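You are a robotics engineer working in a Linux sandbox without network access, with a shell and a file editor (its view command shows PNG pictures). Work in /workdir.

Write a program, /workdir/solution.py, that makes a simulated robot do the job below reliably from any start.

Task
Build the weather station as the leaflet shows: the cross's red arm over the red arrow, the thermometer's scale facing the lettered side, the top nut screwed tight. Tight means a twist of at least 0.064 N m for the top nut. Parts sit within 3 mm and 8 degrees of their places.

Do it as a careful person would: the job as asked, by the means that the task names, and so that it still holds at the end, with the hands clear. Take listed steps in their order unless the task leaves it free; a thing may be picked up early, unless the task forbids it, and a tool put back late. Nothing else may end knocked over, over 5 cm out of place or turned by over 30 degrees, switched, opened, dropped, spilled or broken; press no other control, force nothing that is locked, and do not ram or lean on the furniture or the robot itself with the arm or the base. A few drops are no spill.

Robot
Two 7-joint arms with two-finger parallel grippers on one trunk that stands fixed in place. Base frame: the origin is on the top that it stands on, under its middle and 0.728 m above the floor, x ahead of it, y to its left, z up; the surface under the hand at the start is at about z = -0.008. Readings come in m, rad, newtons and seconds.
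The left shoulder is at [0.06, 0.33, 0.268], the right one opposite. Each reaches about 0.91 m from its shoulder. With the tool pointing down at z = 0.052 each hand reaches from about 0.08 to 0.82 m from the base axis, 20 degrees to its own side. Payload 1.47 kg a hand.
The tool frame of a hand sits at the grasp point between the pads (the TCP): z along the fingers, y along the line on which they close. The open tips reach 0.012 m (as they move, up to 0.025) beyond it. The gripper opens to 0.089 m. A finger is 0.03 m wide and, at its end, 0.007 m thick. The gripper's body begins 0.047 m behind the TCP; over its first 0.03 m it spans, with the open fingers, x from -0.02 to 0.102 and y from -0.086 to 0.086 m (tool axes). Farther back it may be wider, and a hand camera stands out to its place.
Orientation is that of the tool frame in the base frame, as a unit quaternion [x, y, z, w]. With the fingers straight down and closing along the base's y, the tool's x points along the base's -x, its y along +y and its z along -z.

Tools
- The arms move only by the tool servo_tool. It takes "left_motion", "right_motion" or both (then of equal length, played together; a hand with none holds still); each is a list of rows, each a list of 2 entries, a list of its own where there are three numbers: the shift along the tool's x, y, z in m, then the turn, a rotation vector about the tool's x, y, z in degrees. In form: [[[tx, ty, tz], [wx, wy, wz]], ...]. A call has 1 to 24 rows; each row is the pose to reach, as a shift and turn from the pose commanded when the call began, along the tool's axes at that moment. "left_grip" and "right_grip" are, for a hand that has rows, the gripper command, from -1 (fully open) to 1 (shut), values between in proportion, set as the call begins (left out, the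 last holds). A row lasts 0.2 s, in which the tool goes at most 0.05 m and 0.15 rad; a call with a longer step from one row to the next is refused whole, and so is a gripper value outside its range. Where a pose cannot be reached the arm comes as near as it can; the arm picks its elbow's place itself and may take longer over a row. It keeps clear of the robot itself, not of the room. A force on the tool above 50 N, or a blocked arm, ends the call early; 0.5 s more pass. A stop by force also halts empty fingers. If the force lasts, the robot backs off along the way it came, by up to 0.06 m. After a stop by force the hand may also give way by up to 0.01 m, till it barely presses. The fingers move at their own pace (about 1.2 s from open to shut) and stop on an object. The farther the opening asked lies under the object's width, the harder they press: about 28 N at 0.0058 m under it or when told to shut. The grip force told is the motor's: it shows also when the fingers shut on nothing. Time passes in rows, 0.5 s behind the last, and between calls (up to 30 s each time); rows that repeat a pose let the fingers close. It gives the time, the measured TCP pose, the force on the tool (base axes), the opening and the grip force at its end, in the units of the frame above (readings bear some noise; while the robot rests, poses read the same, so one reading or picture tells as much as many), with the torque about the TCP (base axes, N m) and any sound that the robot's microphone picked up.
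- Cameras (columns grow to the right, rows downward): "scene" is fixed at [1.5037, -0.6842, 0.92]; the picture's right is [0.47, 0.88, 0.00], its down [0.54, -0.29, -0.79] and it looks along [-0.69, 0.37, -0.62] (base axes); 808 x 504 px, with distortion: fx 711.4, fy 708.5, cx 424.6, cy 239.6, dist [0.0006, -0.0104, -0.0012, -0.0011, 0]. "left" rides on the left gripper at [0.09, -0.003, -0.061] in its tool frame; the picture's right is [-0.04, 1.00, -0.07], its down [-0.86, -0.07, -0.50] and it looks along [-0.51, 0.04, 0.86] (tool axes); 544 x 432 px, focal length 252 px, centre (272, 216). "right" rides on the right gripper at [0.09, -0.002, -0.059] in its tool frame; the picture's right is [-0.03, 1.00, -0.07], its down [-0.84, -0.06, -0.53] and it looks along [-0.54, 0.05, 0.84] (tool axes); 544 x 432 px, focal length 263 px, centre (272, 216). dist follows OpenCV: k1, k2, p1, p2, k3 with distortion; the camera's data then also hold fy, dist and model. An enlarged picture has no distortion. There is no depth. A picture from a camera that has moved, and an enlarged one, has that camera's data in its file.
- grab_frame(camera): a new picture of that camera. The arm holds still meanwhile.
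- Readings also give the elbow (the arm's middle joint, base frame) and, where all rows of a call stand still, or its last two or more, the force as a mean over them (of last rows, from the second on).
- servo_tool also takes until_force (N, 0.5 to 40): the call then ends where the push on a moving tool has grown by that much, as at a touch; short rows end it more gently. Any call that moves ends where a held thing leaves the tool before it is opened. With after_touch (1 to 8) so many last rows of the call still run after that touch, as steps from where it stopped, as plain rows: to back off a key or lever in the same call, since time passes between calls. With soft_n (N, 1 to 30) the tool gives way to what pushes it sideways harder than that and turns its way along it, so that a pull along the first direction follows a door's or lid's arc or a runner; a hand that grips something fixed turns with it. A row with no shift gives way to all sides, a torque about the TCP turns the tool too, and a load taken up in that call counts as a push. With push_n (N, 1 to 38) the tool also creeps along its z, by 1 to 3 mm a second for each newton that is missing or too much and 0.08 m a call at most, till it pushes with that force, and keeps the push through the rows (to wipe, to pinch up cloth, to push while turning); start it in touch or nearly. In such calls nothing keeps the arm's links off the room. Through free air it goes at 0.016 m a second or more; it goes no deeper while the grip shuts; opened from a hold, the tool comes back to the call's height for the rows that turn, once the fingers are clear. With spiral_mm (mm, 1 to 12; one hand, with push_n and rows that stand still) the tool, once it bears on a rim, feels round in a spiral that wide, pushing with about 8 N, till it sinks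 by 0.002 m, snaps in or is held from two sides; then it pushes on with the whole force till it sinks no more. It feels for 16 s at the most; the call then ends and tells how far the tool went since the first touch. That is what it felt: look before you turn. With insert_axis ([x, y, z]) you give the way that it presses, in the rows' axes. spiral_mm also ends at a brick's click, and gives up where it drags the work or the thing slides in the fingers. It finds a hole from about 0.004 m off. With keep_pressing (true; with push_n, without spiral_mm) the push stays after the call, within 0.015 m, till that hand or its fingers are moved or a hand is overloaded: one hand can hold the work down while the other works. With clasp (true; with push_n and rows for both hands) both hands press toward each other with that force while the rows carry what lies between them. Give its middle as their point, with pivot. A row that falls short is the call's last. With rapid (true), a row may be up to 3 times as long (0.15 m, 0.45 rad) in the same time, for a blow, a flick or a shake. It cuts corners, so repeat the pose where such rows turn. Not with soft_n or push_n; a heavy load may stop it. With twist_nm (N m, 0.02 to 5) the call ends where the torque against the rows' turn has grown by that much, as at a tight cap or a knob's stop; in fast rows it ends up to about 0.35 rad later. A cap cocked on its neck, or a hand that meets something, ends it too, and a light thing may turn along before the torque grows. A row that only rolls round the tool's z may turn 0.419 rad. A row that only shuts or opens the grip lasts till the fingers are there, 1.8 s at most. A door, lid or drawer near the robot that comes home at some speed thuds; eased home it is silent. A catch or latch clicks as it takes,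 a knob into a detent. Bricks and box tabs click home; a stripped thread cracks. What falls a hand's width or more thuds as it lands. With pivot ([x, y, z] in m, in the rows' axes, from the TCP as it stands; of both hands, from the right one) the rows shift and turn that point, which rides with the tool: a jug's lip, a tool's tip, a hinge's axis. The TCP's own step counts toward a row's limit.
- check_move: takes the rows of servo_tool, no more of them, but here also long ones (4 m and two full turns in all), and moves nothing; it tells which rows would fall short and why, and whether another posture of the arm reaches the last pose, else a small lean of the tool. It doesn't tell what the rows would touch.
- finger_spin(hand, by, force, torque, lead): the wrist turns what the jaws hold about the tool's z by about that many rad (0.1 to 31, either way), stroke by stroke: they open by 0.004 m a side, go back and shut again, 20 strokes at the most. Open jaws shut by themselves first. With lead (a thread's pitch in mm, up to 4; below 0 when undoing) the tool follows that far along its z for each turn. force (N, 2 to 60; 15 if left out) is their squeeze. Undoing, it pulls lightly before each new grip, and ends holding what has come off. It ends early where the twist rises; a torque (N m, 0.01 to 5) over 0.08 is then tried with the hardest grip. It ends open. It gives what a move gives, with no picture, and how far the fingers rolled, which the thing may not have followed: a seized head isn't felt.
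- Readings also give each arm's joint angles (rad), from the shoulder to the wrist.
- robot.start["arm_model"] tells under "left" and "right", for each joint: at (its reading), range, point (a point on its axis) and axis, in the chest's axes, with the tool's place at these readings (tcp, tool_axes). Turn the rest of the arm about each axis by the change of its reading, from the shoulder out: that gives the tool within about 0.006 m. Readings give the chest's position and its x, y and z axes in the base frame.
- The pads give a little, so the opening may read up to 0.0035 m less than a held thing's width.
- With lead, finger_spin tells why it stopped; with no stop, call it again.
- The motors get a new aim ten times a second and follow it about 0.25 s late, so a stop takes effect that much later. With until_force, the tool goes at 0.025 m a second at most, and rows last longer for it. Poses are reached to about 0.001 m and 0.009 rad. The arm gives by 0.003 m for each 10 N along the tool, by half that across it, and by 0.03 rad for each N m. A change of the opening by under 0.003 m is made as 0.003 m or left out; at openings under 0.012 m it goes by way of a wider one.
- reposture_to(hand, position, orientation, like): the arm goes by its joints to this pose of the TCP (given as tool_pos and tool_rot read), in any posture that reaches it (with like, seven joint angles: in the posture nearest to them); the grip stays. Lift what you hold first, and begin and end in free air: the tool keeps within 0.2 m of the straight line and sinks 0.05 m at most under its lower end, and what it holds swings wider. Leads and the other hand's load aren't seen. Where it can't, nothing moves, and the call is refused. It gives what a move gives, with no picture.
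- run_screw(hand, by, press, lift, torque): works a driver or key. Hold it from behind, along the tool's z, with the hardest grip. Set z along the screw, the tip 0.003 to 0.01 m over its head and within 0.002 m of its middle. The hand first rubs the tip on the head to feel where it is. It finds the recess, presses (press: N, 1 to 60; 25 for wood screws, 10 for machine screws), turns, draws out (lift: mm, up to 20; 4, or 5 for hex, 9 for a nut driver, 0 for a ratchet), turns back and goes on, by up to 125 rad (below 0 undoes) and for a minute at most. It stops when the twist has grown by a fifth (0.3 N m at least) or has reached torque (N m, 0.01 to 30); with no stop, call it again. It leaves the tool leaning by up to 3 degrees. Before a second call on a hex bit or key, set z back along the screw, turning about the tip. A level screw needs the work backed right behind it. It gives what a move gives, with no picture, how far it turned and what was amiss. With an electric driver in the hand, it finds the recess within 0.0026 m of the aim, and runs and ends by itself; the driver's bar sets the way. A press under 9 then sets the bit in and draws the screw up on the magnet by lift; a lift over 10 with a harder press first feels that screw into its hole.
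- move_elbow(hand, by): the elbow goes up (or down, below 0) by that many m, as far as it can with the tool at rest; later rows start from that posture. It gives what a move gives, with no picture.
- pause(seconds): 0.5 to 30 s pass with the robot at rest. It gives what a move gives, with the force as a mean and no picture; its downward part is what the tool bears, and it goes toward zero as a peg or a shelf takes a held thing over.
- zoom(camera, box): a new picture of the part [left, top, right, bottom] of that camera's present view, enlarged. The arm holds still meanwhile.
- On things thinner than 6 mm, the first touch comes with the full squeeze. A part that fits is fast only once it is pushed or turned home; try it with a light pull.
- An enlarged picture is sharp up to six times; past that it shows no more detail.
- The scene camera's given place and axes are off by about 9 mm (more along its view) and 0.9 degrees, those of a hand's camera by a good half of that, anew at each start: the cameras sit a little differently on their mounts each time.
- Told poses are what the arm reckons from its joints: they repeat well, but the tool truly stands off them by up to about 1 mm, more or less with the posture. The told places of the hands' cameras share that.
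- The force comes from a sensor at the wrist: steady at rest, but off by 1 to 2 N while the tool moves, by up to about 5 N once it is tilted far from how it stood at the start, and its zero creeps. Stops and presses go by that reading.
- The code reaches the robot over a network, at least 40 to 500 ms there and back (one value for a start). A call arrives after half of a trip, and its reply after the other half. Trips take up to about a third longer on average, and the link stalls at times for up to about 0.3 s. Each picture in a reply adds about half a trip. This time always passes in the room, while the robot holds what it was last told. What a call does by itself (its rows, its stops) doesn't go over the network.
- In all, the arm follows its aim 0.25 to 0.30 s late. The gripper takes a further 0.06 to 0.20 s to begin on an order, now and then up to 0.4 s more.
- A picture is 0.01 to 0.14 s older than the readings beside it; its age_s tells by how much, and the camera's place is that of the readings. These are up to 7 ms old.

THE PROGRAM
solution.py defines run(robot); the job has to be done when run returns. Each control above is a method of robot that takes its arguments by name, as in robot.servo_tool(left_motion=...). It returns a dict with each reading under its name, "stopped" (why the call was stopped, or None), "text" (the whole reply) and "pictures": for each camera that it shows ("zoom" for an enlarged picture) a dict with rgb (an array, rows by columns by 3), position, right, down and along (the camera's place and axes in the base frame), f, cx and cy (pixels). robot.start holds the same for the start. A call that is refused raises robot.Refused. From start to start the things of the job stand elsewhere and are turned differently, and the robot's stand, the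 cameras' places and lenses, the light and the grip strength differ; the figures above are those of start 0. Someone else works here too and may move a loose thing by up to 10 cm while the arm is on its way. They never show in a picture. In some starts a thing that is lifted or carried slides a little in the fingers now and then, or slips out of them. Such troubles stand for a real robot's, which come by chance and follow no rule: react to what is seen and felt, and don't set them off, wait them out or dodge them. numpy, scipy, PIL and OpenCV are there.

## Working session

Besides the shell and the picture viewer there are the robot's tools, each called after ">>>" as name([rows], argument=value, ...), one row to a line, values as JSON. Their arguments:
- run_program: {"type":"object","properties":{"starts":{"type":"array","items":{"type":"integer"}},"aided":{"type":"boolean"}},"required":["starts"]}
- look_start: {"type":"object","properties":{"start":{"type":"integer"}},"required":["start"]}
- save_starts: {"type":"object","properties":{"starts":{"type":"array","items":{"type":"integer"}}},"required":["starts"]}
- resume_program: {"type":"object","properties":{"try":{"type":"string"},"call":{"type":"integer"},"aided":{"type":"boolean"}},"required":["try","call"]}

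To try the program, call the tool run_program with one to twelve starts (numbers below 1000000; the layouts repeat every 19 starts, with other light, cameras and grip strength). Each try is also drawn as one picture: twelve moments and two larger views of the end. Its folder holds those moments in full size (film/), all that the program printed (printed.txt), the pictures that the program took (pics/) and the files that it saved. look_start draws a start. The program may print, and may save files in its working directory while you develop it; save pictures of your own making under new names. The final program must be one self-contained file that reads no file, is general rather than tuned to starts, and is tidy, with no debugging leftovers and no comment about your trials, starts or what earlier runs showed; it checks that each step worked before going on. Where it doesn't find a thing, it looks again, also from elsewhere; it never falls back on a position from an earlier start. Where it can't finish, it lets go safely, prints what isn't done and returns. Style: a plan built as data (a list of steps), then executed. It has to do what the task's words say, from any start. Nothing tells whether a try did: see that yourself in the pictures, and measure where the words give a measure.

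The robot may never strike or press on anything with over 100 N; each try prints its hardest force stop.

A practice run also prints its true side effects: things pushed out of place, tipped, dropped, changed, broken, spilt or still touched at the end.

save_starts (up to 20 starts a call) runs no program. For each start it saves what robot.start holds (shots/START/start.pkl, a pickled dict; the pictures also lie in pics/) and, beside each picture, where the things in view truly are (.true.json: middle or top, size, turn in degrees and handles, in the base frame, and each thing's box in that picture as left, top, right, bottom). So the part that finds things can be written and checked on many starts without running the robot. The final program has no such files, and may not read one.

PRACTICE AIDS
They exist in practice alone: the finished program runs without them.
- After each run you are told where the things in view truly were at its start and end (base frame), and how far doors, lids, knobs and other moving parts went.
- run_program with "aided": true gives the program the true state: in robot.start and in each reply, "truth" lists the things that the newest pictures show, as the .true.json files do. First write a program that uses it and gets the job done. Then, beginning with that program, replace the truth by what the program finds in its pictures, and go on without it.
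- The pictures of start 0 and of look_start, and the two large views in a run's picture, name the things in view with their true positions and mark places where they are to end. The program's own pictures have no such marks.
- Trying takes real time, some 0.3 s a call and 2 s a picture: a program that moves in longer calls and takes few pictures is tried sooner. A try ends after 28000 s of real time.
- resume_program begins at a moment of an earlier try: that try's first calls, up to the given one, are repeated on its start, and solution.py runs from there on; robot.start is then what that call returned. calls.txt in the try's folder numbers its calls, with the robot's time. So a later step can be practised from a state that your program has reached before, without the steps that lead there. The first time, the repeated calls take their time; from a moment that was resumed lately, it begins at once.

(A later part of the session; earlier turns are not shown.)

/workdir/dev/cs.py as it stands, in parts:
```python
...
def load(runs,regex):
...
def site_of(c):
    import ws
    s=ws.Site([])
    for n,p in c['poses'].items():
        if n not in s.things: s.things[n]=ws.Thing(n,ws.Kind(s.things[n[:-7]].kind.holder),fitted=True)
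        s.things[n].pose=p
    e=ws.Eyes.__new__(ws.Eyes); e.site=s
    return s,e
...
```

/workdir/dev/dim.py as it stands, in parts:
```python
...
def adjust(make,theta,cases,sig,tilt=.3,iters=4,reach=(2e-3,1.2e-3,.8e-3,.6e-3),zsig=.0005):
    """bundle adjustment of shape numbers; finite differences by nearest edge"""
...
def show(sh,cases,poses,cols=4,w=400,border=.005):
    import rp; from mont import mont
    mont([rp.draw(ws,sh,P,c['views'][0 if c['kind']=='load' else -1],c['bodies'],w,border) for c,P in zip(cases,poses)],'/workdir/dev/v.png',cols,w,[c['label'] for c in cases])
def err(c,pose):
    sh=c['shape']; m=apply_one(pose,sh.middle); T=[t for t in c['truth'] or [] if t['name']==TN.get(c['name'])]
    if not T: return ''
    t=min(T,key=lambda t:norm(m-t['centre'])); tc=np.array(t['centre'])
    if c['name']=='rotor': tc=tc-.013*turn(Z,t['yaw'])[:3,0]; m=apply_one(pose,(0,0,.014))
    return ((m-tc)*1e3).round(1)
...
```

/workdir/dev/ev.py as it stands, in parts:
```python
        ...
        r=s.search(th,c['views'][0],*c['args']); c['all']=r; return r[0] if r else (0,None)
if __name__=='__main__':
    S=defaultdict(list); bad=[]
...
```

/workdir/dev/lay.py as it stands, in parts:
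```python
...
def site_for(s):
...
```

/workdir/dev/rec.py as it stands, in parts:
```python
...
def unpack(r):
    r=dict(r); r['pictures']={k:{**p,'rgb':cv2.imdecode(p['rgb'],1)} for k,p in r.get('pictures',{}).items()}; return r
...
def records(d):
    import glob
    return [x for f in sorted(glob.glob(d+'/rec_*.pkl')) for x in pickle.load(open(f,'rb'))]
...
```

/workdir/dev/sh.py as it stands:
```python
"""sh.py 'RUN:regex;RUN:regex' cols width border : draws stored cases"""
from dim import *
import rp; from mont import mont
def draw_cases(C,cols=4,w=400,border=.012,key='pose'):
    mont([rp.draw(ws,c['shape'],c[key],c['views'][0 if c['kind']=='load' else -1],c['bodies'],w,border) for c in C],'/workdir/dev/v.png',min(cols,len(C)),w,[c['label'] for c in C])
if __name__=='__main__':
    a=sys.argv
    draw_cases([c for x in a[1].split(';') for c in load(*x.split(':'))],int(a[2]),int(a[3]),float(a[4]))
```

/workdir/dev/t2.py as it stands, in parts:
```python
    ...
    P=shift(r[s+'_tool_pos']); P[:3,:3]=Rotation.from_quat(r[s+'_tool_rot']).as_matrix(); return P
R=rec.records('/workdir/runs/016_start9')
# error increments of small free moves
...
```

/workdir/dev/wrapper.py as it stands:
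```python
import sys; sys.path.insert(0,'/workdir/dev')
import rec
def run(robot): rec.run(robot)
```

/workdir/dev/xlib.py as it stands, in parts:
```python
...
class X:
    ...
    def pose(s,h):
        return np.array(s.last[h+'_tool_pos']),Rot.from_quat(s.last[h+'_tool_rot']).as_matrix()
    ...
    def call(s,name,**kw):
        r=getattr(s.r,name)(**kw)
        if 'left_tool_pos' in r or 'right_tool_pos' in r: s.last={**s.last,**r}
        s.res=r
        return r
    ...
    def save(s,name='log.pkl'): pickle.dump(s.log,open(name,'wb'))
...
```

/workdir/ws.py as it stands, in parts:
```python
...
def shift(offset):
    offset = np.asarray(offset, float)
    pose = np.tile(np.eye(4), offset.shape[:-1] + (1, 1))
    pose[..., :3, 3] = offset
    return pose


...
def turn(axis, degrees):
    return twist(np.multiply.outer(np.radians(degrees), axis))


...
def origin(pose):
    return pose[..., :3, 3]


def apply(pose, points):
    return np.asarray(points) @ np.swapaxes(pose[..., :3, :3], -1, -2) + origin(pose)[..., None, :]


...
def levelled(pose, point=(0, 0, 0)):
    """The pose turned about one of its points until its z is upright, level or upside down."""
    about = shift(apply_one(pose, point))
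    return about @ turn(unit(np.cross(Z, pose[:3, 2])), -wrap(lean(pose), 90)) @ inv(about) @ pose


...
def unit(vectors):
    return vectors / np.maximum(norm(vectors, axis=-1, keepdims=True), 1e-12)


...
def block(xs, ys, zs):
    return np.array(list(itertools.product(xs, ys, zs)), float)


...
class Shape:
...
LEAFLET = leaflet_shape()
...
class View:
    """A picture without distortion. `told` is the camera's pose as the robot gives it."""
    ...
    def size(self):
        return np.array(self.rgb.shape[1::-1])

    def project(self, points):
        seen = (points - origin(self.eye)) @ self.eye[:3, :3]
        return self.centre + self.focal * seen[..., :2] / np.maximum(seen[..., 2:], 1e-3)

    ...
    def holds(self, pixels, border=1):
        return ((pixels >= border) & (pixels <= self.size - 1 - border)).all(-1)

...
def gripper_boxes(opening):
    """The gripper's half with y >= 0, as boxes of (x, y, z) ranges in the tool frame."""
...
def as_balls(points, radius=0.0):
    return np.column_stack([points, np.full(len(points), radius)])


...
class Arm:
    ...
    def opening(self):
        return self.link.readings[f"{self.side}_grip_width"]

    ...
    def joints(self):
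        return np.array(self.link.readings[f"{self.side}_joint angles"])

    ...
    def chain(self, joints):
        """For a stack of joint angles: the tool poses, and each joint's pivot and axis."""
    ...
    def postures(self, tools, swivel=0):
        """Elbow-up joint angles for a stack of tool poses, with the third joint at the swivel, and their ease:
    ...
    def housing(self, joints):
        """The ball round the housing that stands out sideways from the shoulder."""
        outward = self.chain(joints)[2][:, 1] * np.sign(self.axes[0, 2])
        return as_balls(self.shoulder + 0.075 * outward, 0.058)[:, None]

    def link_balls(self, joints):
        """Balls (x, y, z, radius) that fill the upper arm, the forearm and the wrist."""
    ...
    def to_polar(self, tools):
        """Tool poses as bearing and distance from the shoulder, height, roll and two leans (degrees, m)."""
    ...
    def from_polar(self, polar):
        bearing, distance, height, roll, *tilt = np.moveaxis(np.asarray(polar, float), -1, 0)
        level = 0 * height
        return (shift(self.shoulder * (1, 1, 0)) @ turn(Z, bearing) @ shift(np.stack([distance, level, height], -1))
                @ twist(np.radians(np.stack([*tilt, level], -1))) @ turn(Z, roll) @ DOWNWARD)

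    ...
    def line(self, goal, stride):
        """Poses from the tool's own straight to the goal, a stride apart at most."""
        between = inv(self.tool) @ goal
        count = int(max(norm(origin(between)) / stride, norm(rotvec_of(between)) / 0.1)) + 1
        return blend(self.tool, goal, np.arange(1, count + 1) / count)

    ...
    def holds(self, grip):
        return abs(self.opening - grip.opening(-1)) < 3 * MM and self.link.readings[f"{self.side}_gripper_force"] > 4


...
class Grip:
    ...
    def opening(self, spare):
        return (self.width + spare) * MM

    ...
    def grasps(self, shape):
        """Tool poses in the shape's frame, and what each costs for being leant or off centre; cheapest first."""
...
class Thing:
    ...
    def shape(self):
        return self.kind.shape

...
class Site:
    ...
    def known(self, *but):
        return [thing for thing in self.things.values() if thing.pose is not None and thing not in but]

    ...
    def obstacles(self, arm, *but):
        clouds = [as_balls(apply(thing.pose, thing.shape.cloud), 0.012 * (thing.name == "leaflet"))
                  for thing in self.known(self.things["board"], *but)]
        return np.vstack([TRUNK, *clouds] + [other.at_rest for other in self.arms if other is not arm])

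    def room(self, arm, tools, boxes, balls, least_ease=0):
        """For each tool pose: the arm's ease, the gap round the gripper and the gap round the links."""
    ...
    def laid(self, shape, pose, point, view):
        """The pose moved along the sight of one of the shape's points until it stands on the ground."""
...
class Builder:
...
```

>>> run_program(starts=[16,9], aided=true)

```text
start 16: the program ran to its end; ended at 295 s after 136 calls; force stops 0; side effects: none; picture: runs/017_start16/film.png
truly, at the start (base frame, m): mast middle [0.422, -0.208, 0.079], turned -89.0 degrees; direction cross middle [0.449, -0.351, 0.008], turned 47.0 degrees; spacer middle [0.507, -0.192, 0.008], turned -74.0 degrees; wind vane middle [0.662, -0.316, 0.013], turned 71.0 degrees; spacer middle [0.46, 0.221, 0.008], turned 68.0 degrees; wind cup rotor middle [0.609, 0.334, 0.013], turned 109.0 degrees; rain tube middle [0.365, 0.353, 0.037], turned -106.0 degrees; rain funnel middle [0.289, 0.248, 0.006], turned -102.0 degrees; thermometer middle [0.415, 0.187, 0.049], turned -89.0 degrees; top nut middle [0.601, 0.137, 0.008], turned -31.0 degrees; leaflet middle [0.211, -0.072, 0.123], turned 93.0 degrees; weather station base middle [0.508, -0.006, 0.014], turned 91.0 degrees; grey work board middle [0.528, -0.006, 0.005], turned 91.0 degrees; orange t-shirt middle [0.286, 0.582, 0.001], its own corners (two of the hem, then the upper outer ends) [[0.256, 0.691, 0.004], [0.332, 0.691, -0.002], [0.352, 0.613, 0.0], [0.222, 0.61, 0.001]], the middle of its top edge [0.279, 0.693, 0.0], 28% lying open
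truly, at the end (base frame, m): mast middle [0.422, -0.208, 0.079], turned -89.0 degrees; direction cross middle [0.449, -0.351, 0.008], turned 47.0 degrees; spacer middle [0.507, -0.192, 0.008], turned -74.0 degrees; wind vane middle [0.662, -0.316, 0.013], turned 71.0 degrees; spacer middle [0.46, 0.221, 0.008], turned 68.0 degrees; wind cup rotor middle [0.609, 0.334, 0.013], turned 109.0 degrees; rain tube middle [0.365, 0.353, 0.037], turned -106.0 degrees; rain funnel middle [0.289, 0.248, 0.006], turned -102.0 degrees; thermometer middle [0.415, 0.187, 0.049], turned -89.0 degrees; top nut middle [0.601, 0.137, 0.008], turned -31.0 degrees; weather station base middle [0.508, -0.006, 0.014], turned 91.0 degrees; grey work board middle [0.528, -0.006, 0.005], turned 91.0 degrees; orange t-shirt middle [0.286, 0.582, 0.001], its own corners (two of the hem, then the upper outer ends) [[0.256, 0.691, 0.004], [0.332, 0.691, -0.002], [0.352, 0.613, 0.0], [0.222, 0.61, 0.001]], the middle of its top edge [0.279, 0.693, 0.0], 28% lying open; leaflet middle [0.211, -0.072, 0.123], turned 93.0 degrees
plain up mean[-0.01  0.02  0.05] sd[0.27 0.25 0.23]
plain down mean[-0.04 -0.1   0.26] sd[0.27 0.25 0.26]
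aside up mean[ 0.31 -0.11  0.1 ] sd[0.2  0.3  0.22]
aside down mean[0.21 0.1  0.15] sd[0.3  0.23 0.37]
slow up mean[0.21 0.14 0.02] sd[0.35 0.4  0.21]
slow down mean[0.17 0.04 0.05] sd[0.34 0.36 0.24]
pause up mean[ 0.05 -0.02  0.13] sd[0.22 0.23 0.26]
pause down mean[ 0.14 -0.11  0.08] sd[0.26 0.22 0.37]
rest mean[ 0.2  -0.1   0.02] sd[0.24 0.22 0.32]
long up mean[ 0.11 -0.25  0.19] sd[0.35 0.31 0.26]
long down mean[ 0.16 -0.21  0.04] sd[0.26 0.29 0.34]

start 9: the program crashed; ended at 3 s after 1 calls; force stops 0; side effects: none; picture: runs/017_start9/film.png
truly, at the start (base frame, m): mast middle [0.416, -0.548, 0.079], turned 7.0 degrees; direction cross middle [0.448, -0.675, 0.007], turned -149.0 degrees; spacer middle [0.618, -0.438, 0.007], turned -24.0 degrees; wind vane middle [0.651, -0.74, 0.012], turned -143.0 degrees; spacer middle [0.551, 0.095, -0.002], turned -109.0 degrees; wind cup rotor middle [0.667, 0.01, 0.013], turned -10.0 degrees; rain tube middle [0.6, -0.201, 0.037], turned -56.0 degrees; rain funnel middle [0.571, -0.065, 0.015], turned -12.0 degrees; thermometer middle [0.42, -0.153, 0.048], turned -91.0 degrees; top nut middle [0.303, -0.079, -0.002], turned 12.0 degrees; leaflet middle [0.25, -0.326, 0.123], turned 89.0 degrees; weather station base middle [0.508, -0.349, 0.013], turned 89.0 degrees; grey work board middle [0.528, -0.349, 0.005], turned 89.0 degrees; orange t-shirt middle [0.301, 0.245, 0.001], its own corners (two of the hem, then the upper outer ends) [[0.274, 0.355, 0.004], [0.349, 0.353, -0.002], [0.367, 0.274, 0.0], [0.238, 0.274, 0.001]], the middle of its top edge [0.297, 0.356, 0.0], 28% lying open
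truly, at the end (base frame, m): mast middle [0.416, -0.548, 0.079], turned 7.0 degrees; direction cross middle [0.448, -0.675, 0.007], turned -149.0 degrees; spacer middle [0.618, -0.438, 0.007], turned -24.0 degrees; wind vane middle [0.651, -0.74, 0.012], turned -143.0 degrees; spacer middle [0.551, 0.095, -0.002], turned -109.0 degrees; wind cup rotor middle [0.667, 0.01, 0.013], turned -10.0 degrees; rain tube middle [0.6, -0.201, 0.037], turned -56.0 degrees; rain funnel middle [0.571, -0.065, 0.015], turned -12.0 degrees; thermometer middle [0.42, -0.153, 0.048], turned -91.0 degrees; top nut middle [0.303, -0.079, -0.002], turned 12.0 degrees; leaflet middle [0.272, -0.334, 0.123], turned 89.0 degrees; weather station base middle [0.508, -0.349, 0.013], turned 89.0 degrees; grey work board middle [0.528, -0.349, 0.005], turned 89.0 degrees; orange t-shirt middle [0.301, 0.245, 0.001], its own corners (two of the hem, then the upper outer ends) [[0.274, 0.355, 0.004], [0.349, 0.353, -0.002], [0.367, 0.274, 0.0], [0.238, 0.274, 0.001]], the middle of its top edge [0.297, 0.356, 0.0], 28% lying open
Traceback (most recent call last):
  File "solution.py", line 5, in run
    arm.glide(arm.from_polar((20,.55,.33,0,0,0)))
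    ~~~~~~~~~^^^^^^^^^^^^^^^^^^^^^^^^^^^^^^^^^^^^
  File "/workdir/ws.py", line 786, in glide
    self.follow(self.line(goal, stride))
    ~~~~~~~~~~~^^^^^^^^^^^^^^^^^^^^^^^^^
  File "/workdir/ws.py", line 777, in follow
    raise Trouble(f"the {self.side} arm did not get through: {stopped}")
ws.Trouble: the right arm did not get through: stopped in row 12 (right hand): the arm was blocked; the commanded pose is now the measured one
```

```bash
cd /workdir && cp dev/wrapper.py solution.py && cd dev && cat > lf.py <<'E'
"""lf.py RUN... : when the leaflet moved, and the modelled gaps then"""
import sys; from lay import *; import rec
for run in sys.argv[1:]:
    Rr=rec.records('/workdir/runs/'+run); r=R(); r.start=rec.unpack(Rr[0][2]); b=Builder(r); last=None; hist=[]
    for i,(n,k,x) in enumerate(Rr):
        if isinstance(x,str): continue
        b.link.readings.update(x); t=[t for t in x.get('truth',[]) if t['name']=='leaflet']
        if t and (last is None or norm(np.subtract(t[0]['centre'],last))>.0012):
            if last is not None:
                print(run,i,'moved',np.subtract(t[0]['centre'],last).round(3))
                for h in sorted(hist)[:4]: print('    ',*h)
            last=t[0]['centre']; hist=[]; P=shift(last)@turn(Z,t[0]['yaw'])@shift(-LEAFLET.middle*(0,0,1)); ob=apply(P,LEAFLET.cloud)
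        if 'left_tool_pos' not in x: continue
        for arm in b.arms:
            L=np.hstack([arm.link_balls(arm.joints[None]),arm.housing(arm.joints[None])])[0]; d=cdist(L[:,:3],ob)-L[:,3:]; kk,j=np.unravel_index(d.argmin(),d.shape)
            h=(round(d.min()*1e3),i,arm.side,'ball',kk,L[kk].round(3).tolist(),ob[j].round(3).tolist(),arm.joints.round(2).tolist()); hist.append(h)
            if 'blocked' in (x.get('stopped') or '') and arm.side in x['stopped']: print('  BLOCK',*h)
E
python lf.py 016_start12 016_start9; cat ../runs/017_start9/calls.txt | head; ls ../runs/017_start9 ../runs/017_start9/film
```

```text
  BLOCK 17 235 right ball 1 [0.16, -0.366, 0.318, 0.05] [0.177, -0.366, 0.253] [-0.34, 1.13, -0.16, 0.93, -0.44, 0.93, -1.69]
  BLOCK 21 243 right ball 1 [0.158, -0.365, 0.322, 0.05] [0.177, -0.366, 0.253] [-0.34, 1.1, -0.16, 0.97, -0.45, 0.92, -1.68]
  BLOCK 18 252 right ball 1 [0.159, -0.367, 0.319, 0.05] [0.177, -0.366, 0.253] [-0.36, 1.12, -0.15, 0.95, -0.45, 0.92, -1.68]
016_start12 254 moved [ 0.021 -0.002  0.   ]
     6 2 right ball 18 [0.121, -0.286, 0.268, 0.058] [0.183, -0.295, 0.253] [-0.94, -0.43, 0.31, 2.11, 0.13, 1.44, 2.47]
     6 3 right ball 18 [0.121, -0.286, 0.268, 0.058] [0.183, -0.295, 0.253] [-0.94, -0.43, 0.31, 2.11, 0.13, 1.44, 2.47]
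     7 0 right ball 18 [0.121, -0.286, 0.268, 0.058] [0.183, -0.295, 0.253] [-0.94, -0.43, 0.33, 2.28, 0.14, 1.27, 2.46]
     7 1 right ball 18 [0.121, -0.286, 0.268, 0.058] [0.183, -0.295, 0.253] [-0.94, -0.43, 0.33, 2.28, 0.14, 1.27, 2.46]
016_start9 140 moved [0.003 0.001 0.   ]
     10 0 right ball 18 [0.126, -0.295, 0.268, 0.058] [0.192, -0.294, 0.253] [-1.09, -0.4, 0.51, 2.16, 0.2, 1.34, 2.48]
     10 1 right ball 18 [0.126, -0.295, 0.268, 0.058] [0.192, -0.294, 0.253] [-1.09, -0.4, 0.51, 2.17, 0.2, 1.34, 2.48]
     10 2 right ball 18 [0.126, -0.295, 0.268, 0.058] [0.192, -0.294, 0.253] [-1.09, -0.4, 0.49, 2.06, 0.18, 1.44, 2.48]
     10 3 right ball 18 [0.126, -0.295, 0.268, 0.058] [0.192, -0.294, 0.253] [-1.09, -0.4, 0.49, 2.06, 0.18, 1.44, 2.48]
1 2.9 s servo_tool
../runs/017_start9:
calls.txt
film
film.png
pics
printed.txt
solution.py

../runs/017_start9/film:
00_0s.png
01_0s.png
02_0s.png
03_0s.png
04_0s.png
05_0s.png
06_3s.png
07_3s.png
08_3s.png
09_3s.png
10_3s.png
11_3s.png
```

```bash
cd /workdir && ls runs/016_start12/film && python - <<'E'
from PIL import Image
import glob
a=Image.open(glob.glob('/workdir/runs/017_start9/film/11_*')[0]); print(a.size)
fs=sorted(glob.glob('/workdir/runs/016_start12/film/*')); b=Image.open(fs[5])
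o=Image.new('RGB',(a.size[0]*2,a.size[1])); o.paste(a,(0,0)); o.paste(b,(a.size[0],0)); o.save('/workdir/dev/v.png')
E
```

```text
00_0s.png
01_39s.png
02_76s.png
03_127s.png
04_171s.png
05_216s.png
06_276s.png
07_341s.png
08_423s.png
09_559s.png
10_770s.png
11_945s.png
(640, 400)
```

View /workdir/dev/v.png

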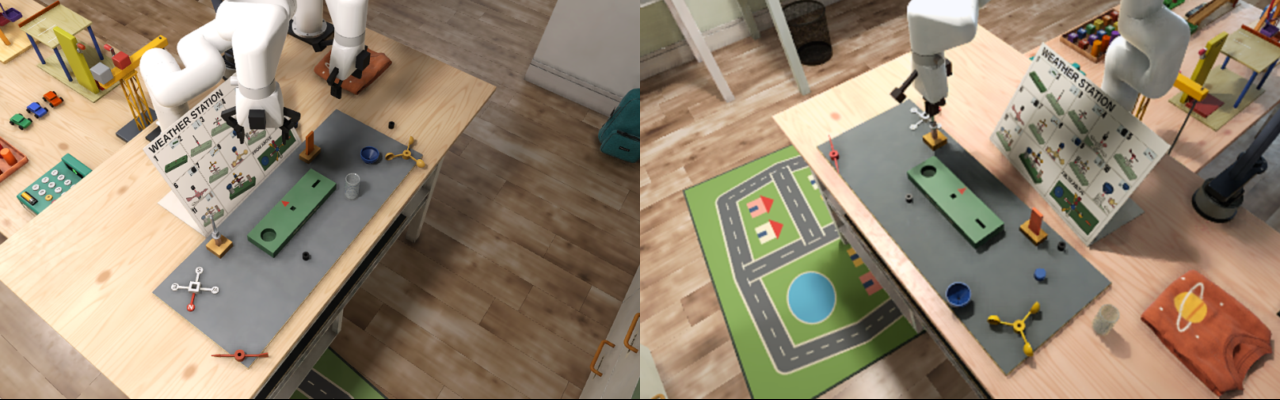

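```bash
cd /workdir/dev && cat > t3.py <<'E'
import sys,glob; from lay import *; import rec
def upper(arm,J):
    _,p,a=arm.chain(J); out=a[:,1]*np.sign(arm.axes[0,2]); al=a[:,2]*np.sign((a[:,2]*(p[:,3]-p[:,1])).sum(1))[:,None]
    return np.stack([as_balls(arm.shoulder+.075*(1-s)*out+.22*s*al,.058-.008*s) for s in np.linspace(0,1,12)],1)
def gap(arm,J,ob):
    L=upper(arm,J); return (cdist(L.reshape(-1,4)[:,:3],ob).min(1).reshape(L.shape[:2])-L[...,3])
def edge(P):
    c=apply(P,LEAFLET.corners); return np.vstack([np.linspace(c[2],c[6],100),np.linspace(c[3],c[7],100)])
if __name__=='__main__':
  for d in sorted(glob.glob('/workdir/runs/01[3456]_*')):
    Rr=rec.records(d); r=R(); r.start=rec.unpack(Rr[0][2]); b=Builder(r); last=None; best=(1,)
    for i,(n,k,x) in enumerate(Rr):
        if isinstance(x,str): continue
        b.link.readings.update(x); t=[t for t in x.get('truth',[]) if t['name']=='leaflet']
        if t and (last is None or norm(np.subtract(t[0]['centre'],last))>.0012):
            if last is not None: print(d[-11:],i,'MOVED',np.subtract(t[0]['centre'],last).round(3),best); best=(1,)
            last=t[0]['centre']; ob=edge(shift(last)@turn(Z,t[0]['yaw'])@shift(-LEAFLET.middle*(0,0,1)))
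        if 'left_tool_pos' not in x: continue
        for arm in b.arms:
            g=gap(arm,arm.joints[None],ob)[0]; best=min(best,(round(float(g.min()),3),i,int(g.argmin())))
            if 'blocked' in (x.get('stopped') or '') and arm.side in x['stopped']: print('  BLOCK',i,g.min().round(3),g.argmin())
    print(d[-11:],'free',best)
E
python t3.py
```

```text
/013_start0 free (0.154, 4, 0)
013_start16 free (0.04, 6, 0)
/013_start3 26 MOVED [ 0.006 -0.002  0.   ] (0.008, 24, 0)
/013_start3 28 MOVED [ 0.005 -0.001  0.   ] (-0.0, 27, 0)
/013_start3 free (0.002, 28, 0)
/013_start4 free (0.02, 6, 0)
/014_start0 free (0.163, 34, 9)
/014_start1 free (0.005, 0, 0)
014_start16 free (0.005, 25, 0)
/014_start3 free (0.019, 65, 0)
/015_start0 free (0.156, 38, 8)
/015_start1 free (0.005, 0, 0)
015_start16 free (0.048, 129, 4)
/015_start3 free (0.009, 99, 0)
/016_start1 free (0.005, 0, 0)
  BLOCK 235 0.007 4
  BLOCK 243 0.009 4
  BLOCK 252 0.007 4
016_start12 254 MOVED [ 0.021 -0.002  0.   ] (0.001, 251, 5)
016_start12 free (0.051, 531, 0)
016_start16 free (0.047, 129, 4)
/016_start9 140 MOVED [0.003 0.001 0.   ] (0.01, 0, 0)
/016_start9 free (0.044, 397, 6)
```

```bash
cd /workdir/dev && cat > t4.py <<'E'
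from t3 import *
ims=[];sc=[]
for s in range(19):
    b=site_for(s); v=View.of(b.eyes.scene.picture,b.eyes.scene)
    for arm in b.arms:
        _,p,a=arm.chain(arm.joints[None]); out=a[0,1]*np.sign(arm.axes[0,2]); al=a[0,2]*np.sign(a[0,2]@(p[0,3]-p[0,1]))
        pts=np.array([arm.shoulder,arm.shoulder+.2*al,arm.shoulder+.15*out])
        if v.holds(v.project(pts)).all():
            sc.append((abs(unit(origin(v.eye)-arm.shoulder)@np.cross(out,al)),s,arm,v,out,al))
sc.sort(key=lambda x:-x[0]); print([(round(x[0],2),x[1]) for x in sc])
for q,s,arm,v,out,al in sc[:3]:
    U,V=np.meshgrid(np.arange(-120,200,.8),np.arange(300,-100,-.8))
    g=arm.shoulder+U[...,None]*out*MM+V[...,None]*al*MM
    im=cv2.remap(v.rgb,v.project(g).astype(np.float32),None,cv2.INTER_CUBIC)
    for u in range(-100,200,50): cv2.line(im,(int((u+120)/.8),0),(int((u+120)/.8),500),(255,0,0) if u==0 else (0,0,255),1)
    for u in range(-50,300,50): cv2.line(im,(0,int((300-u)/.8)),(400,int((300-u)/.8)),(255,0,0) if u==0 else (0,0,255),1)
    ims.append(im)
Image.fromarray(np.hstack(ims)).save('v.png')
E
python t4.py
```

```text
[(np.float64(0.53), 4), (np.float64(0.33), 3)]
```

View /workdir/dev/v.png

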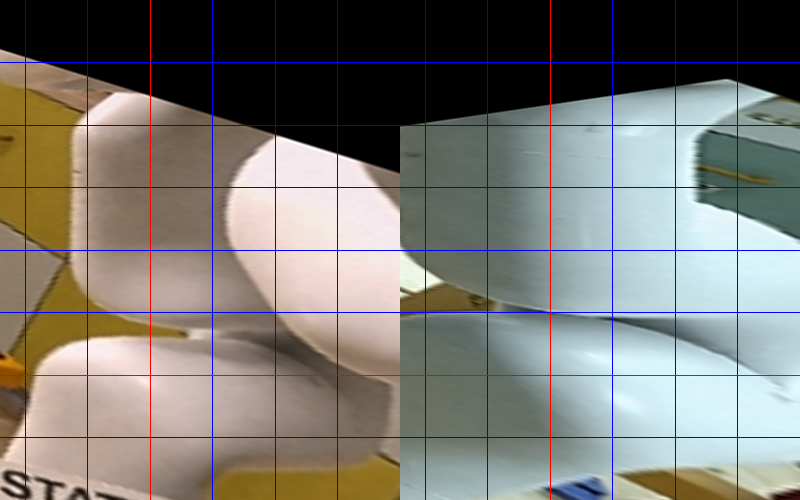

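```bash
cd /workdir/dev && cat > t4.py <<'E'
from t3 import *
import t3
def model(o,pw,r1,L):
    def upper(arm,J):
        _,p,a=arm.chain(J); out=a[:,1]*np.sign(arm.axes[0,2]); al=a[:,2]*np.sign((a[:,2]*(p[:,3]-p[:,1])).sum(1))[:,None]
        return np.stack([as_balls(arm.shoulder+o*(1-s**pw)*out+L*s*al,.058+(r1-.058)*s) for s in np.linspace(0,1,12)],1)
    return upper
D=[]
for run,idx in (('016_start12',(229,231,233,235)),('016_start9',(133,135,136,137,138,139))):
    Rr=rec.records('/workdir/runs/'+run); r=R(); r.start=rec.unpack(Rr[0][2]); b=Builder(r); t=[t for t in r.start['truth'] if t['name']=='leaflet'][0]
    ob=edge(shift(t['centre'])@turn(Z,t['yaw'])@shift(-LEAFLET.middle*(0,0,1)))
    J=np.array([next(x[2]['right_joint angles'] for x in Rr[i::-1] if 'right_joint angles' in x[2]) for i in idx]); D.append((b.arms[1],J,ob)); print(J[:,:4], t)
for m in ((.075,1,.05,.22),(.075,2,.05,.22),(.075,2,.058,.22),(.075,1,.07,.22)):
    t3.upper=model(*m); print(m,[(gap(*d).min(1)*1e3).round(0) for d in D])
t3.upper=model(.075,2,.062,.22)
for s in (12,9,10,14,1,17):
  b=site_for(s); arm=b.arms[1]; ob=edge(b.things['leaflet'].pose); o=[]
  for th in b.site.known():
    if not th.kind.grips or norm(origin(th.pose)-arm.shoulder)<.6 or origin(th.pose)[1]>-.05: continue
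    G,C=th.kind.grips[0].grasps(th.shape); tools=th.pose@G
    _,H,_=b.site.room(arm,tools,gripper_boxes(th.kind.grips[0].opening(10)),b.site.obstacles(arm),-1); tools=tools[H>1.5e-3]; r=[]
    for sw in (-.9,-.6,-.3,0,.3):
        J,E=arm.postures(tools,sw); g=np.where(E>=1,gap(arm,J,ob).min(1),-1); r.append(round(g.max()*1e3))
    o.append(f'{th.name[:5]}{r}')
  print(s,*o)
E
python t4.py
```

```text
[[-0.072  0.258 -0.248  1.929]
 [-0.286  0.979 -0.157  1.045]
 [-0.323  1.086 -0.157  0.965]
 [-0.342  1.127 -0.155  0.93 ]] {'name': 'leaflet', 'centre': [0.24, -0.31, 0.123], 'size': [0.42, 0.193, 0.265], 'yaw': 85.0, 'tilt': 0, 'foot_top_z': [-0.009, 0.256]}
[[-0.522  0.935 -0.272  1.033]
 [-0.518  1.016 -0.258  1.018]
 [-0.52   1.052 -0.253  1.   ]
 [-0.517  1.08  -0.25   0.997]
 [-0.518  1.082 -0.25   0.991]
 [-0.515  1.026 -0.262  0.981]] {'name': 'leaflet', 'centre': [0.25, -0.326, 0.123], 'size': [0.42, 0.193, 0.265], 'yaw': 89.0, 'tilt': 0, 'foot_top_z': [-0.01, 0.256]}
(0.075, 1, 0.05, 0.22) [array([63., 19., 10.,  7.]), array([25., 20., 17., 15., 15., 19.])]
(0.075, 2, 0.05, 0.22) [array([63., 17.,  8.,  4.]), array([19., 15., 12., 10., 10., 14.])]
(0.075, 2, 0.058, 0.22) [array([62., 14.,  5.,  1.]), array([17., 12.,  9.,  7.,  7., 11.])]
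(0.075, 1, 0.07, 0.22) [array([61., 12.,  2., -2.]), array([19., 13., 10.,  7.,  7., 12.])]
12 funne[94, 97, 87, 71, 52] rotor[107, 107, 96, 80, 61] vane[-18, -5, -2, -3, -7] lower[80, 77, 64, 51, 34]
9 funne[145, 133, 119, 103, 82] vane[-4, 9, 12, 10, 7] tube[140, 128, 113, 96, 78] lower[91, 88, 77, 61, 44]
10 vane[0, 20, 24, 21, 16] cross[30, 41, 36, 28, 20] lower[54, 67, 63, 53, 39] upper[75, 76, 72, 61, 47]
14 vane[-1000, -1000, 1, 5, 5] cross[70, 69, 57, 43, 31] tube[115, 116, 105, 89, 72] lower[85, 91, 80, 66, 51]
1 vane[16, 25, 21, 13, 3] nut[89, 91, 80, 63, 45] upper[87, 83, 70, 54, 36]
17 funne[95, 89, 76, 60, 43] vane[39, 43, 33, 14, 0] lower[93, 84, 70, 55, 35]
```

```bash
cd /workdir/dev && cat > t5.py <<'E'
exec(open('t4.py').read().split("for m in")[0].replace("; print(J[:,:4], t)",""))
def upper(arm,J):
    _,p,a=arm.chain(J); out=a[:,1]*np.sign(arm.axes[0,2]); al=a[:,2]*np.sign((a[:,2]*(p[:,3]-p[:,1])).sum(1))[:,None]
    return np.stack([as_balls(arm.shoulder+o*out+l*al,.058) for l,o in zip(np.arange(8)*.025,(.075,.08,.085,.085,.075,.06,.04,.02))],1)
t3.upper=upper; print([(gap(*d).min(1)*1e3).round(0) for d in D])
for s in (12,9,14):
  b=site_for(s); arm=b.arms[1]; ob=edge(b.things['leaflet'].pose); th=b.things['vane']; p=arm.to_polar(th.pose@DOWNWARD); print(s,p.round(3))
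  for dr in (0,.025,-.02):
    o=[]
    for t in (0,10,20,30,40,50):
        T=arm.from_polar((p[0],p[1]+dr,.012,0,0,-t))@shift(-.02*Z); r=[]
        for sw in (-.6,-.3,0):
            J,E=arm.postures(T[None],sw); r.append(round(gap(arm,J,ob).min()*1e3) if E>0 else -99)
        o.append(f'{t}:{r}')
    print('  ',dr,*o)
E
python t5.py
```

```text
[array([63., 12.,  3., -1.]), array([12.,  6.,  4.,  2.,  2.,  6.])]
12 [-31.351   0.755   0.    104.351   0.     -0.   ]
   0 0:[-99, -99, -99] 10:[-11, -8, -10] 20:[6, 7, 3] 30:[13, 13, 6] 40:[14, 14, 6] 50:[-99, -99, -99]
   0.025 0:[-99, -99, -99] 10:[-99, -99, -99] 20:[-6, -3, -6] 30:[4, 6, 2] 40:[6, 8, 3] 50:[-99, -99, -99]
   -0.02 0:[-99, -99, -99] 10:[1, 2, -1] 20:[14, 13, 6] 30:[20, 18, 9] 40:[-99, 19, 9] 50:[-99, -99, -99]
9 [-3.47470e+01  7.19000e-01 -1.00000e-03 -1.08253e+02  0.00000e+00
  0.00000e+00]
   0 0:[-15, -11, -11] 10:[11, 11, 8] 20:[22, 20, 13] 30:[27, 24, 15] 40:[-99, 25, 14] 50:[-99, -99, -99]
   0.025 0:[-99, -99, -99] 10:[-2, 1, -1] 20:[13, 13, 9] 30:[19, 18, 12] 40:[19, 19, 11] 50:[-99, -99, -99]
   -0.02 0:[1, 3, 1] 10:[19, 17, 12] 20:[29, 25, 16] 30:[33, 29, 17] 40:[-99, -99, 16] 50:[-99, -99, -99]
14 [-2.1142e+01  7.4300e-01  1.0000e-03 -9.6858e+01  0.0000e+00  0.0000e+00]
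   0 0:[-99, -99, -99] 10:[6, 11, 10] 20:[23, 26, 21] 30:[30, 32, 25] 40:[-99, 32, 24] 50:[-99, -99, -99]
   0.025 0:[-99, -99, -99] 10:[-99, -99, -99] 20:[11, 15, 13] 30:[19, 24, 19] 40:[20, 25, 20] 50:[-99, -99, -99]
   -0.02 0:[-99, -99, -99] 10:[19, 21, 18] 20:[32, 33, 25] 30:[37, 38, 29] 40:[-99, 37, 28] 50:[-99, -99, -99]
```

```bash
cd /workdir/dev && python sh.py '016_start12:(track|load) thermometer$;016_start1:(track|load) thermometer$' 5 380 0.015 2>&1 | tail -3; grep -h "thermometer" ../runs/016_start12/out.txt ../runs/016_start1/out.txt | cut -c1-150
```

```text
[  13 t10 c4] search thermometer scene ['0.88 (434.2 -207.6 5.0) l0']
[ 170 t286 c57] track thermometer 0.91 (1.4 -1.3 -0.8) (-0.2 -1.1 -1.9) ERR(1.6 -1.1 -1.5) yaw-2 tilt1/0
[ 171 t286 c57] track thermometer holder 0.90 (-3.1 -2.0 7.3) (3.5 -2.6 0.2) 
[ 500 t896 c74] === step thermometer
[ 501 t896 c74] plan thermometer ('right', [17.53, 0.4, 0.1, -107.13, -0.31, -0.9], 0.026)
[ 504 t902 c75] track thermometer holder 0.90 (2.8 -3.4 1.5) (-0.7 1.8 -0.5) 
[ 505 t902 c75] track thermometer 0.82 (-1.6 -14.0 8.2) (-6.0 0.4 -0.4) ERR(0.4 -10.5 6.5) yaw-2 tilt6/0
[ 507 t905 c75] track thermometer 0.85 (-1.0 2.8 -2.3) (0.9 0.8 0.9) ERR(-0.0 -8.4 4.2) yaw-1 tilt5/0
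[ 516 t920 c75] load thermometer 0.85 (-13.2 -0.8 5.3) (0.1 -4.3 -0.0) ERR(0.1 -2.1 -1.9) yaw-0 tilt4/5 w 0.008 28.0
Trouble: the thermometer has moved in the fingers
[ 517 t922 c75] === step thermometer
[ 521 t924 c76] load thermometer 0.95 (-0.0 0.2 -0.0) (0.0 -0.0 0.0) ERR(-0.6 -2.7 -2.2) yaw0 tilt0/1 w 0.008 28.3
[ 530 t938 c76] seated thermometer 0.78 (-0.9 1.1 0.0) (0.5 0.8 -0.7) ERR(-0.6 -0.2 -0.6) yaw-1 tilt1/0
The thermometer is in its place.
[  13 t11 c3] search thermometer scene ['0.90 (415.3 -159.9 -1.7) l0']
[ 398 t809 c30] === step thermometer
[ 399 t809 c30] plan thermometer ('right', [24.17, 0.39, 0.1, -115.16, -0.12, 0.01], 0.026)
[ 402 t816 c31] track thermometer holder 0.90 (1.5 -3.0 9.7) (2.8 -0.2 -1.5) 
[ 403 t816 c31] track thermometer 0.95 (1.5 0.2 -0.1) (-0.4 0.0 -1.4) ERR(0.7 -0.2 -0.9) yaw1 tilt1/0
[ 405 t820 c31] track thermometer 0.93 (0.3 1.2 -0.2) (0.4 0.0 -0.1) ERR(1.0 0.7 -1.1) yaw1 tilt0/0
[ 414 t836 c31] load thermometer 0.91 (0.7 -0.6 -0.0) (0.0 0.0 0.0) ERR(0.1 0.4 2.7) yaw-1 tilt0/0 w 0.008 25.9
[ 435 t865 c32] seated thermometer 0.83 (-1.0 1.0 0.0) (0.9 0.5 -0.1) ERR(-0.7 -0.1 -1.1) yaw0 tilt1/0
The thermometer is in its place.
```

View /workdir/dev/v.png

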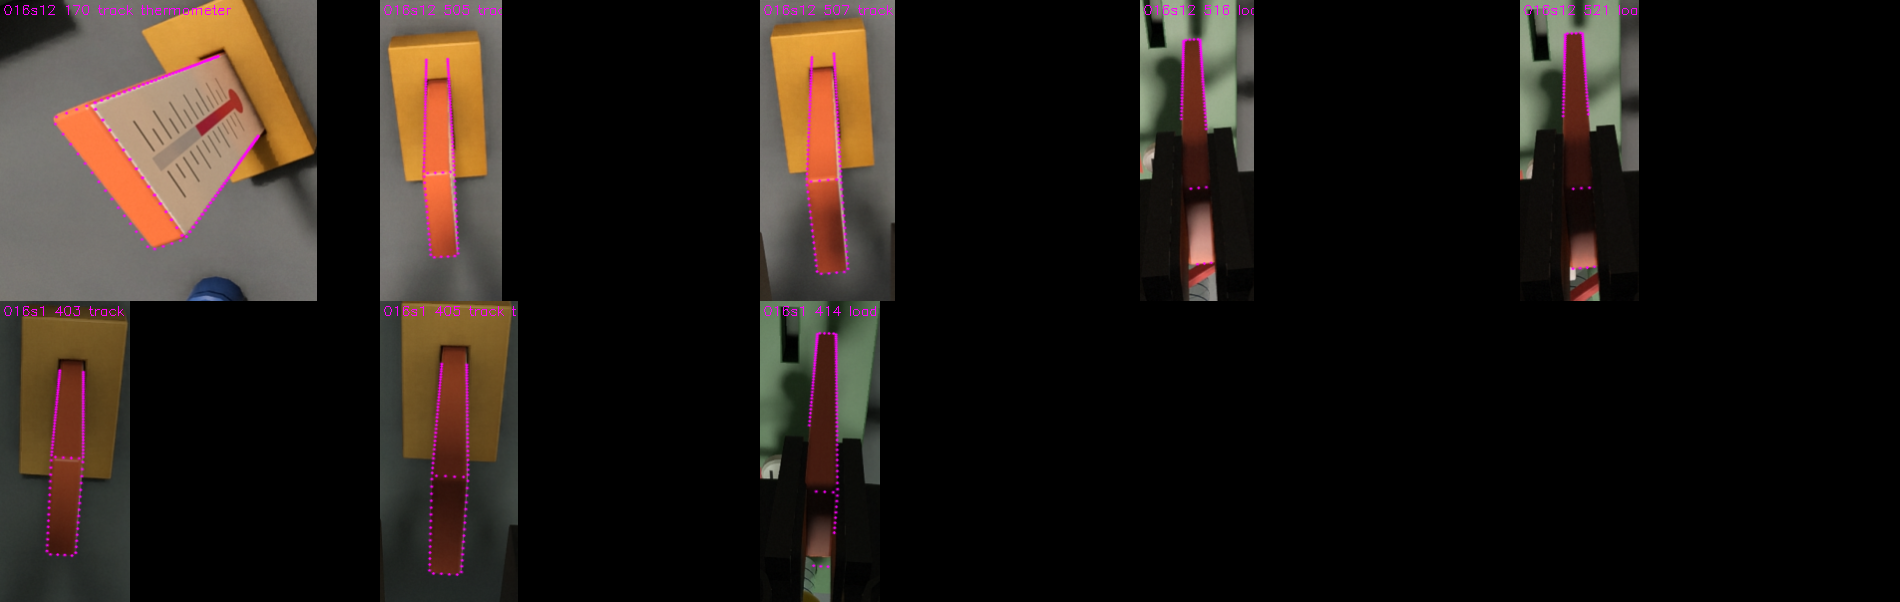

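```bash
cd /workdir/dev && cat dim.py; python - <<'E'
from dim import *
print([c['label'] for c in load('01[56]*','track (thermometer|mast) holder')])
E
```

```text
from cs import *
from rec import TN
import ws; from ws import *
def adjust(make,theta,cases,sig,tilt=.3,iters=4,reach=(2e-3,1.2e-3,.8e-3,.6e-3),zsig=.0005):
    """bundle adjustment of shape numbers; finite differences by nearest edge"""
    theta=np.array(theta,float); t0=theta.copy(); n=len(theta)
    poses=[c['pose'] for c in cases]
    for it in range(iters):
        sh=make(theta); A=np.diag(1/np.array(sig,float)**2); b=A@(theta-t0); tot=[]
        alts=[]
        for e in np.eye(n):
            s2=make(theta+.02*e); j=(cdist(sh.edge,s2.edge)+.01*(1-abs(sh.along@s2.along.T))).argmin(1); alts.append((s2.edge[j]-sh.edge)/.02)
        for k,c in enumerate(cases):
            load=c['kind']=='load'; v=c['views'][0 if load else -1]
            sp=np.array([.005,.005,.005 if load else zsig,*np.radians([3 if load else tilt]*2+[3])]); prior=c.get('prior',c['pose'])
            P=poses[k]=refine(sh,prior,[v],c['bodies'],[*sp[:3],*np.degrees(sp[3:])],reach[min(it,2):],None,poses[k])
            m=match_edges(sh,P,v,c['bodies'],reach[min(it,3)])
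            if not m: continue
            patch,pts,pix,nor,w=m; idx=cdist(pts,sh.edge).argmin(1)
            f=lambda Q,p:((patch.project(apply(Q,p))-pix)*nor).sum(1)*1e3
            r=f(P,pts); ab=shift(apply_one(P,sh.middle))
            Jp=np.column_stack([(f(ab@nudge(e*sp*1e-3)@inv(ab)@P,pts)-r)/1e-3 for e in np.eye(6)])
            Jt=np.column_stack([(f(P,pts+.02*a[idx])-r)/.02 for a in alts])
            D=inv(ab)@P@inv(prior)@ab; x0=np.append(origin(D),rotvec_of(D))/sp
            W=w/(1+(r/.2)**2)/.12**2*min(1,25/len(r)); tot.append(np.mean(abs(r)<.15))
            H=Jp.T*W@Jp+np.eye(6); G=Jt.T*W@Jp
            A+=Jt.T*W@Jt-G@np.linalg.solve(H,G.T); b+=Jt.T*W@r-G@np.linalg.solve(H,Jp.T*W@r+x0)
        theta=theta-np.linalg.solve(A,b); print(it,theta.round(2),round(np.mean(tot),3))
    print('  sd',np.sqrt(np.diag(inv(A))).round(2),len(cases)); return theta,poses
def show(sh,cases,poses,cols=4,w=400,border=.005):
    import rp; from mont import mont
    mont([rp.draw(ws,sh,P,c['views'][0 if c['kind']=='load' else -1],c['bodies'],w,border) for c,P in zip(cases,poses)],'/workdir/dev/v.png',cols,w,[c['label'] for c in cases])
def err(c,pose):
    sh=c['shape']; m=apply_one(pose,sh.middle); T=[t for t in c['truth'] or [] if t['name']==TN.get(c['name'])]
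    if not T: return ''
    t=min(T,key=lambda t:norm(m-t['centre'])); tc=np.array(t['centre'])
    if c['name']=='rotor': tc=tc-.013*turn(Z,t['yaw'])[:3,0]; m=apply_one(pose,(0,0,.014))
    return ((m-tc)*1e3).round(1)
class A: pass
['015s0 30 track mast holder', '015s1 42 track mast holder', '015s16 41 track mast holder', '015s16 85 track mast holder', '015s16 151 track thermometer holder', '015s3 47 track mast holder', '015s3 266 track mast holder', '015s3 271 track mast holder', '015s3 276 track mast holder', '015s3 281 track mast holder', '015s3 286 track mast holder', '015s3 367 track thermometer holder', '015s3 421 track thermometer holder', '016s1 42 track mast holder', '016s1 402 track thermometer holder', '016s12 123 track mast holder', '016s12 171 track thermometer holder', '016s12 504 track thermometer holder', '016s16 41 track mast holder', '016s16 96 track mast holder', '016s16 156 track thermometer holder', '016s16 412 track thermometer holder', '016s9 61 track mast holder', '016s9 507 track thermometer holder']
```

```bash
cd /workdir/dev && cat > t1.py <<'E'
from dim import *
C=list(load('01[56]*','track thermometer holder'))
for c in C:
    s,e=site_of(c); c['pose']=s.laid(c['shape'],levelled(c['pose'],c['shape'].middle),c['shape'].middle,c['views'][-1])
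mk=lambda t:Shape([("amber",block((-t[0],t[0]),(-t[1],t[1]),(-4,t[2])))])
th,P=adjust(mk,[29,17.5,16],C,[2,2,3],iters=5,reach=(3e-3,2e-3,1e-3,.6e-3))
C2=list(load('01[56]*','track mast holder'))
mk2=lambda t:Shape([("amber",block((-t[0],t[0]),(-t[1],t[1]),(-4,t[2])))])
adjust(mk2,[25,25,16],C2,[2,2,3],iters=3)
C3=[c for c in load('01[56]*','track thermometer$') if len(err(c,c['pose'])) and norm(err(c,c['pose']))<3]
mk3=lambda t:Shape([("orange",block((-t[0],t[0]),(-t[1],t[1]),(0,t[2])))])
adjust(mk3,[15,4,90],C3,[1,1,1],iters=3,tilt=1)
show(mk(th),C[:4],P[:4],4,380)
print([t for t in C3[0]['truth'] if t['name']=='thermometer'])
E
python t1.py
```

```text
0 [29.91 18.   13.69] 0.273
1 [30.11 18.08 13.08] 0.827
2 [30.18 18.12 12.88] 0.944
3 [30.19 18.12 12.85] 0.956
4 [30.2  18.12 12.84] 0.956
  sd [0.03 0.02 0.07] 9
0 [24.99 24.99 15.65] 0.814
1 [25.03 25.01 15.5 ] 0.915
2 [25.04 25.02 15.46] 0.924
  sd [0.02 0.02 0.06] 15
0 [14.88  4.   89.8 ] 0.614
1 [14.85  4.01 89.75] 0.767
2 [14.89  4.02 89.58] 0.822
  sd [0.11 0.02 0.64] 10
[{'name': 'thermometer', 'centre': [0.415, 0.187, 0.049], 'size': [0.03, 0.008, 0.09], 'yaw': -89.0, 'tilt': 0, 'foot_top_z': [0.004, 0.094]}]
```

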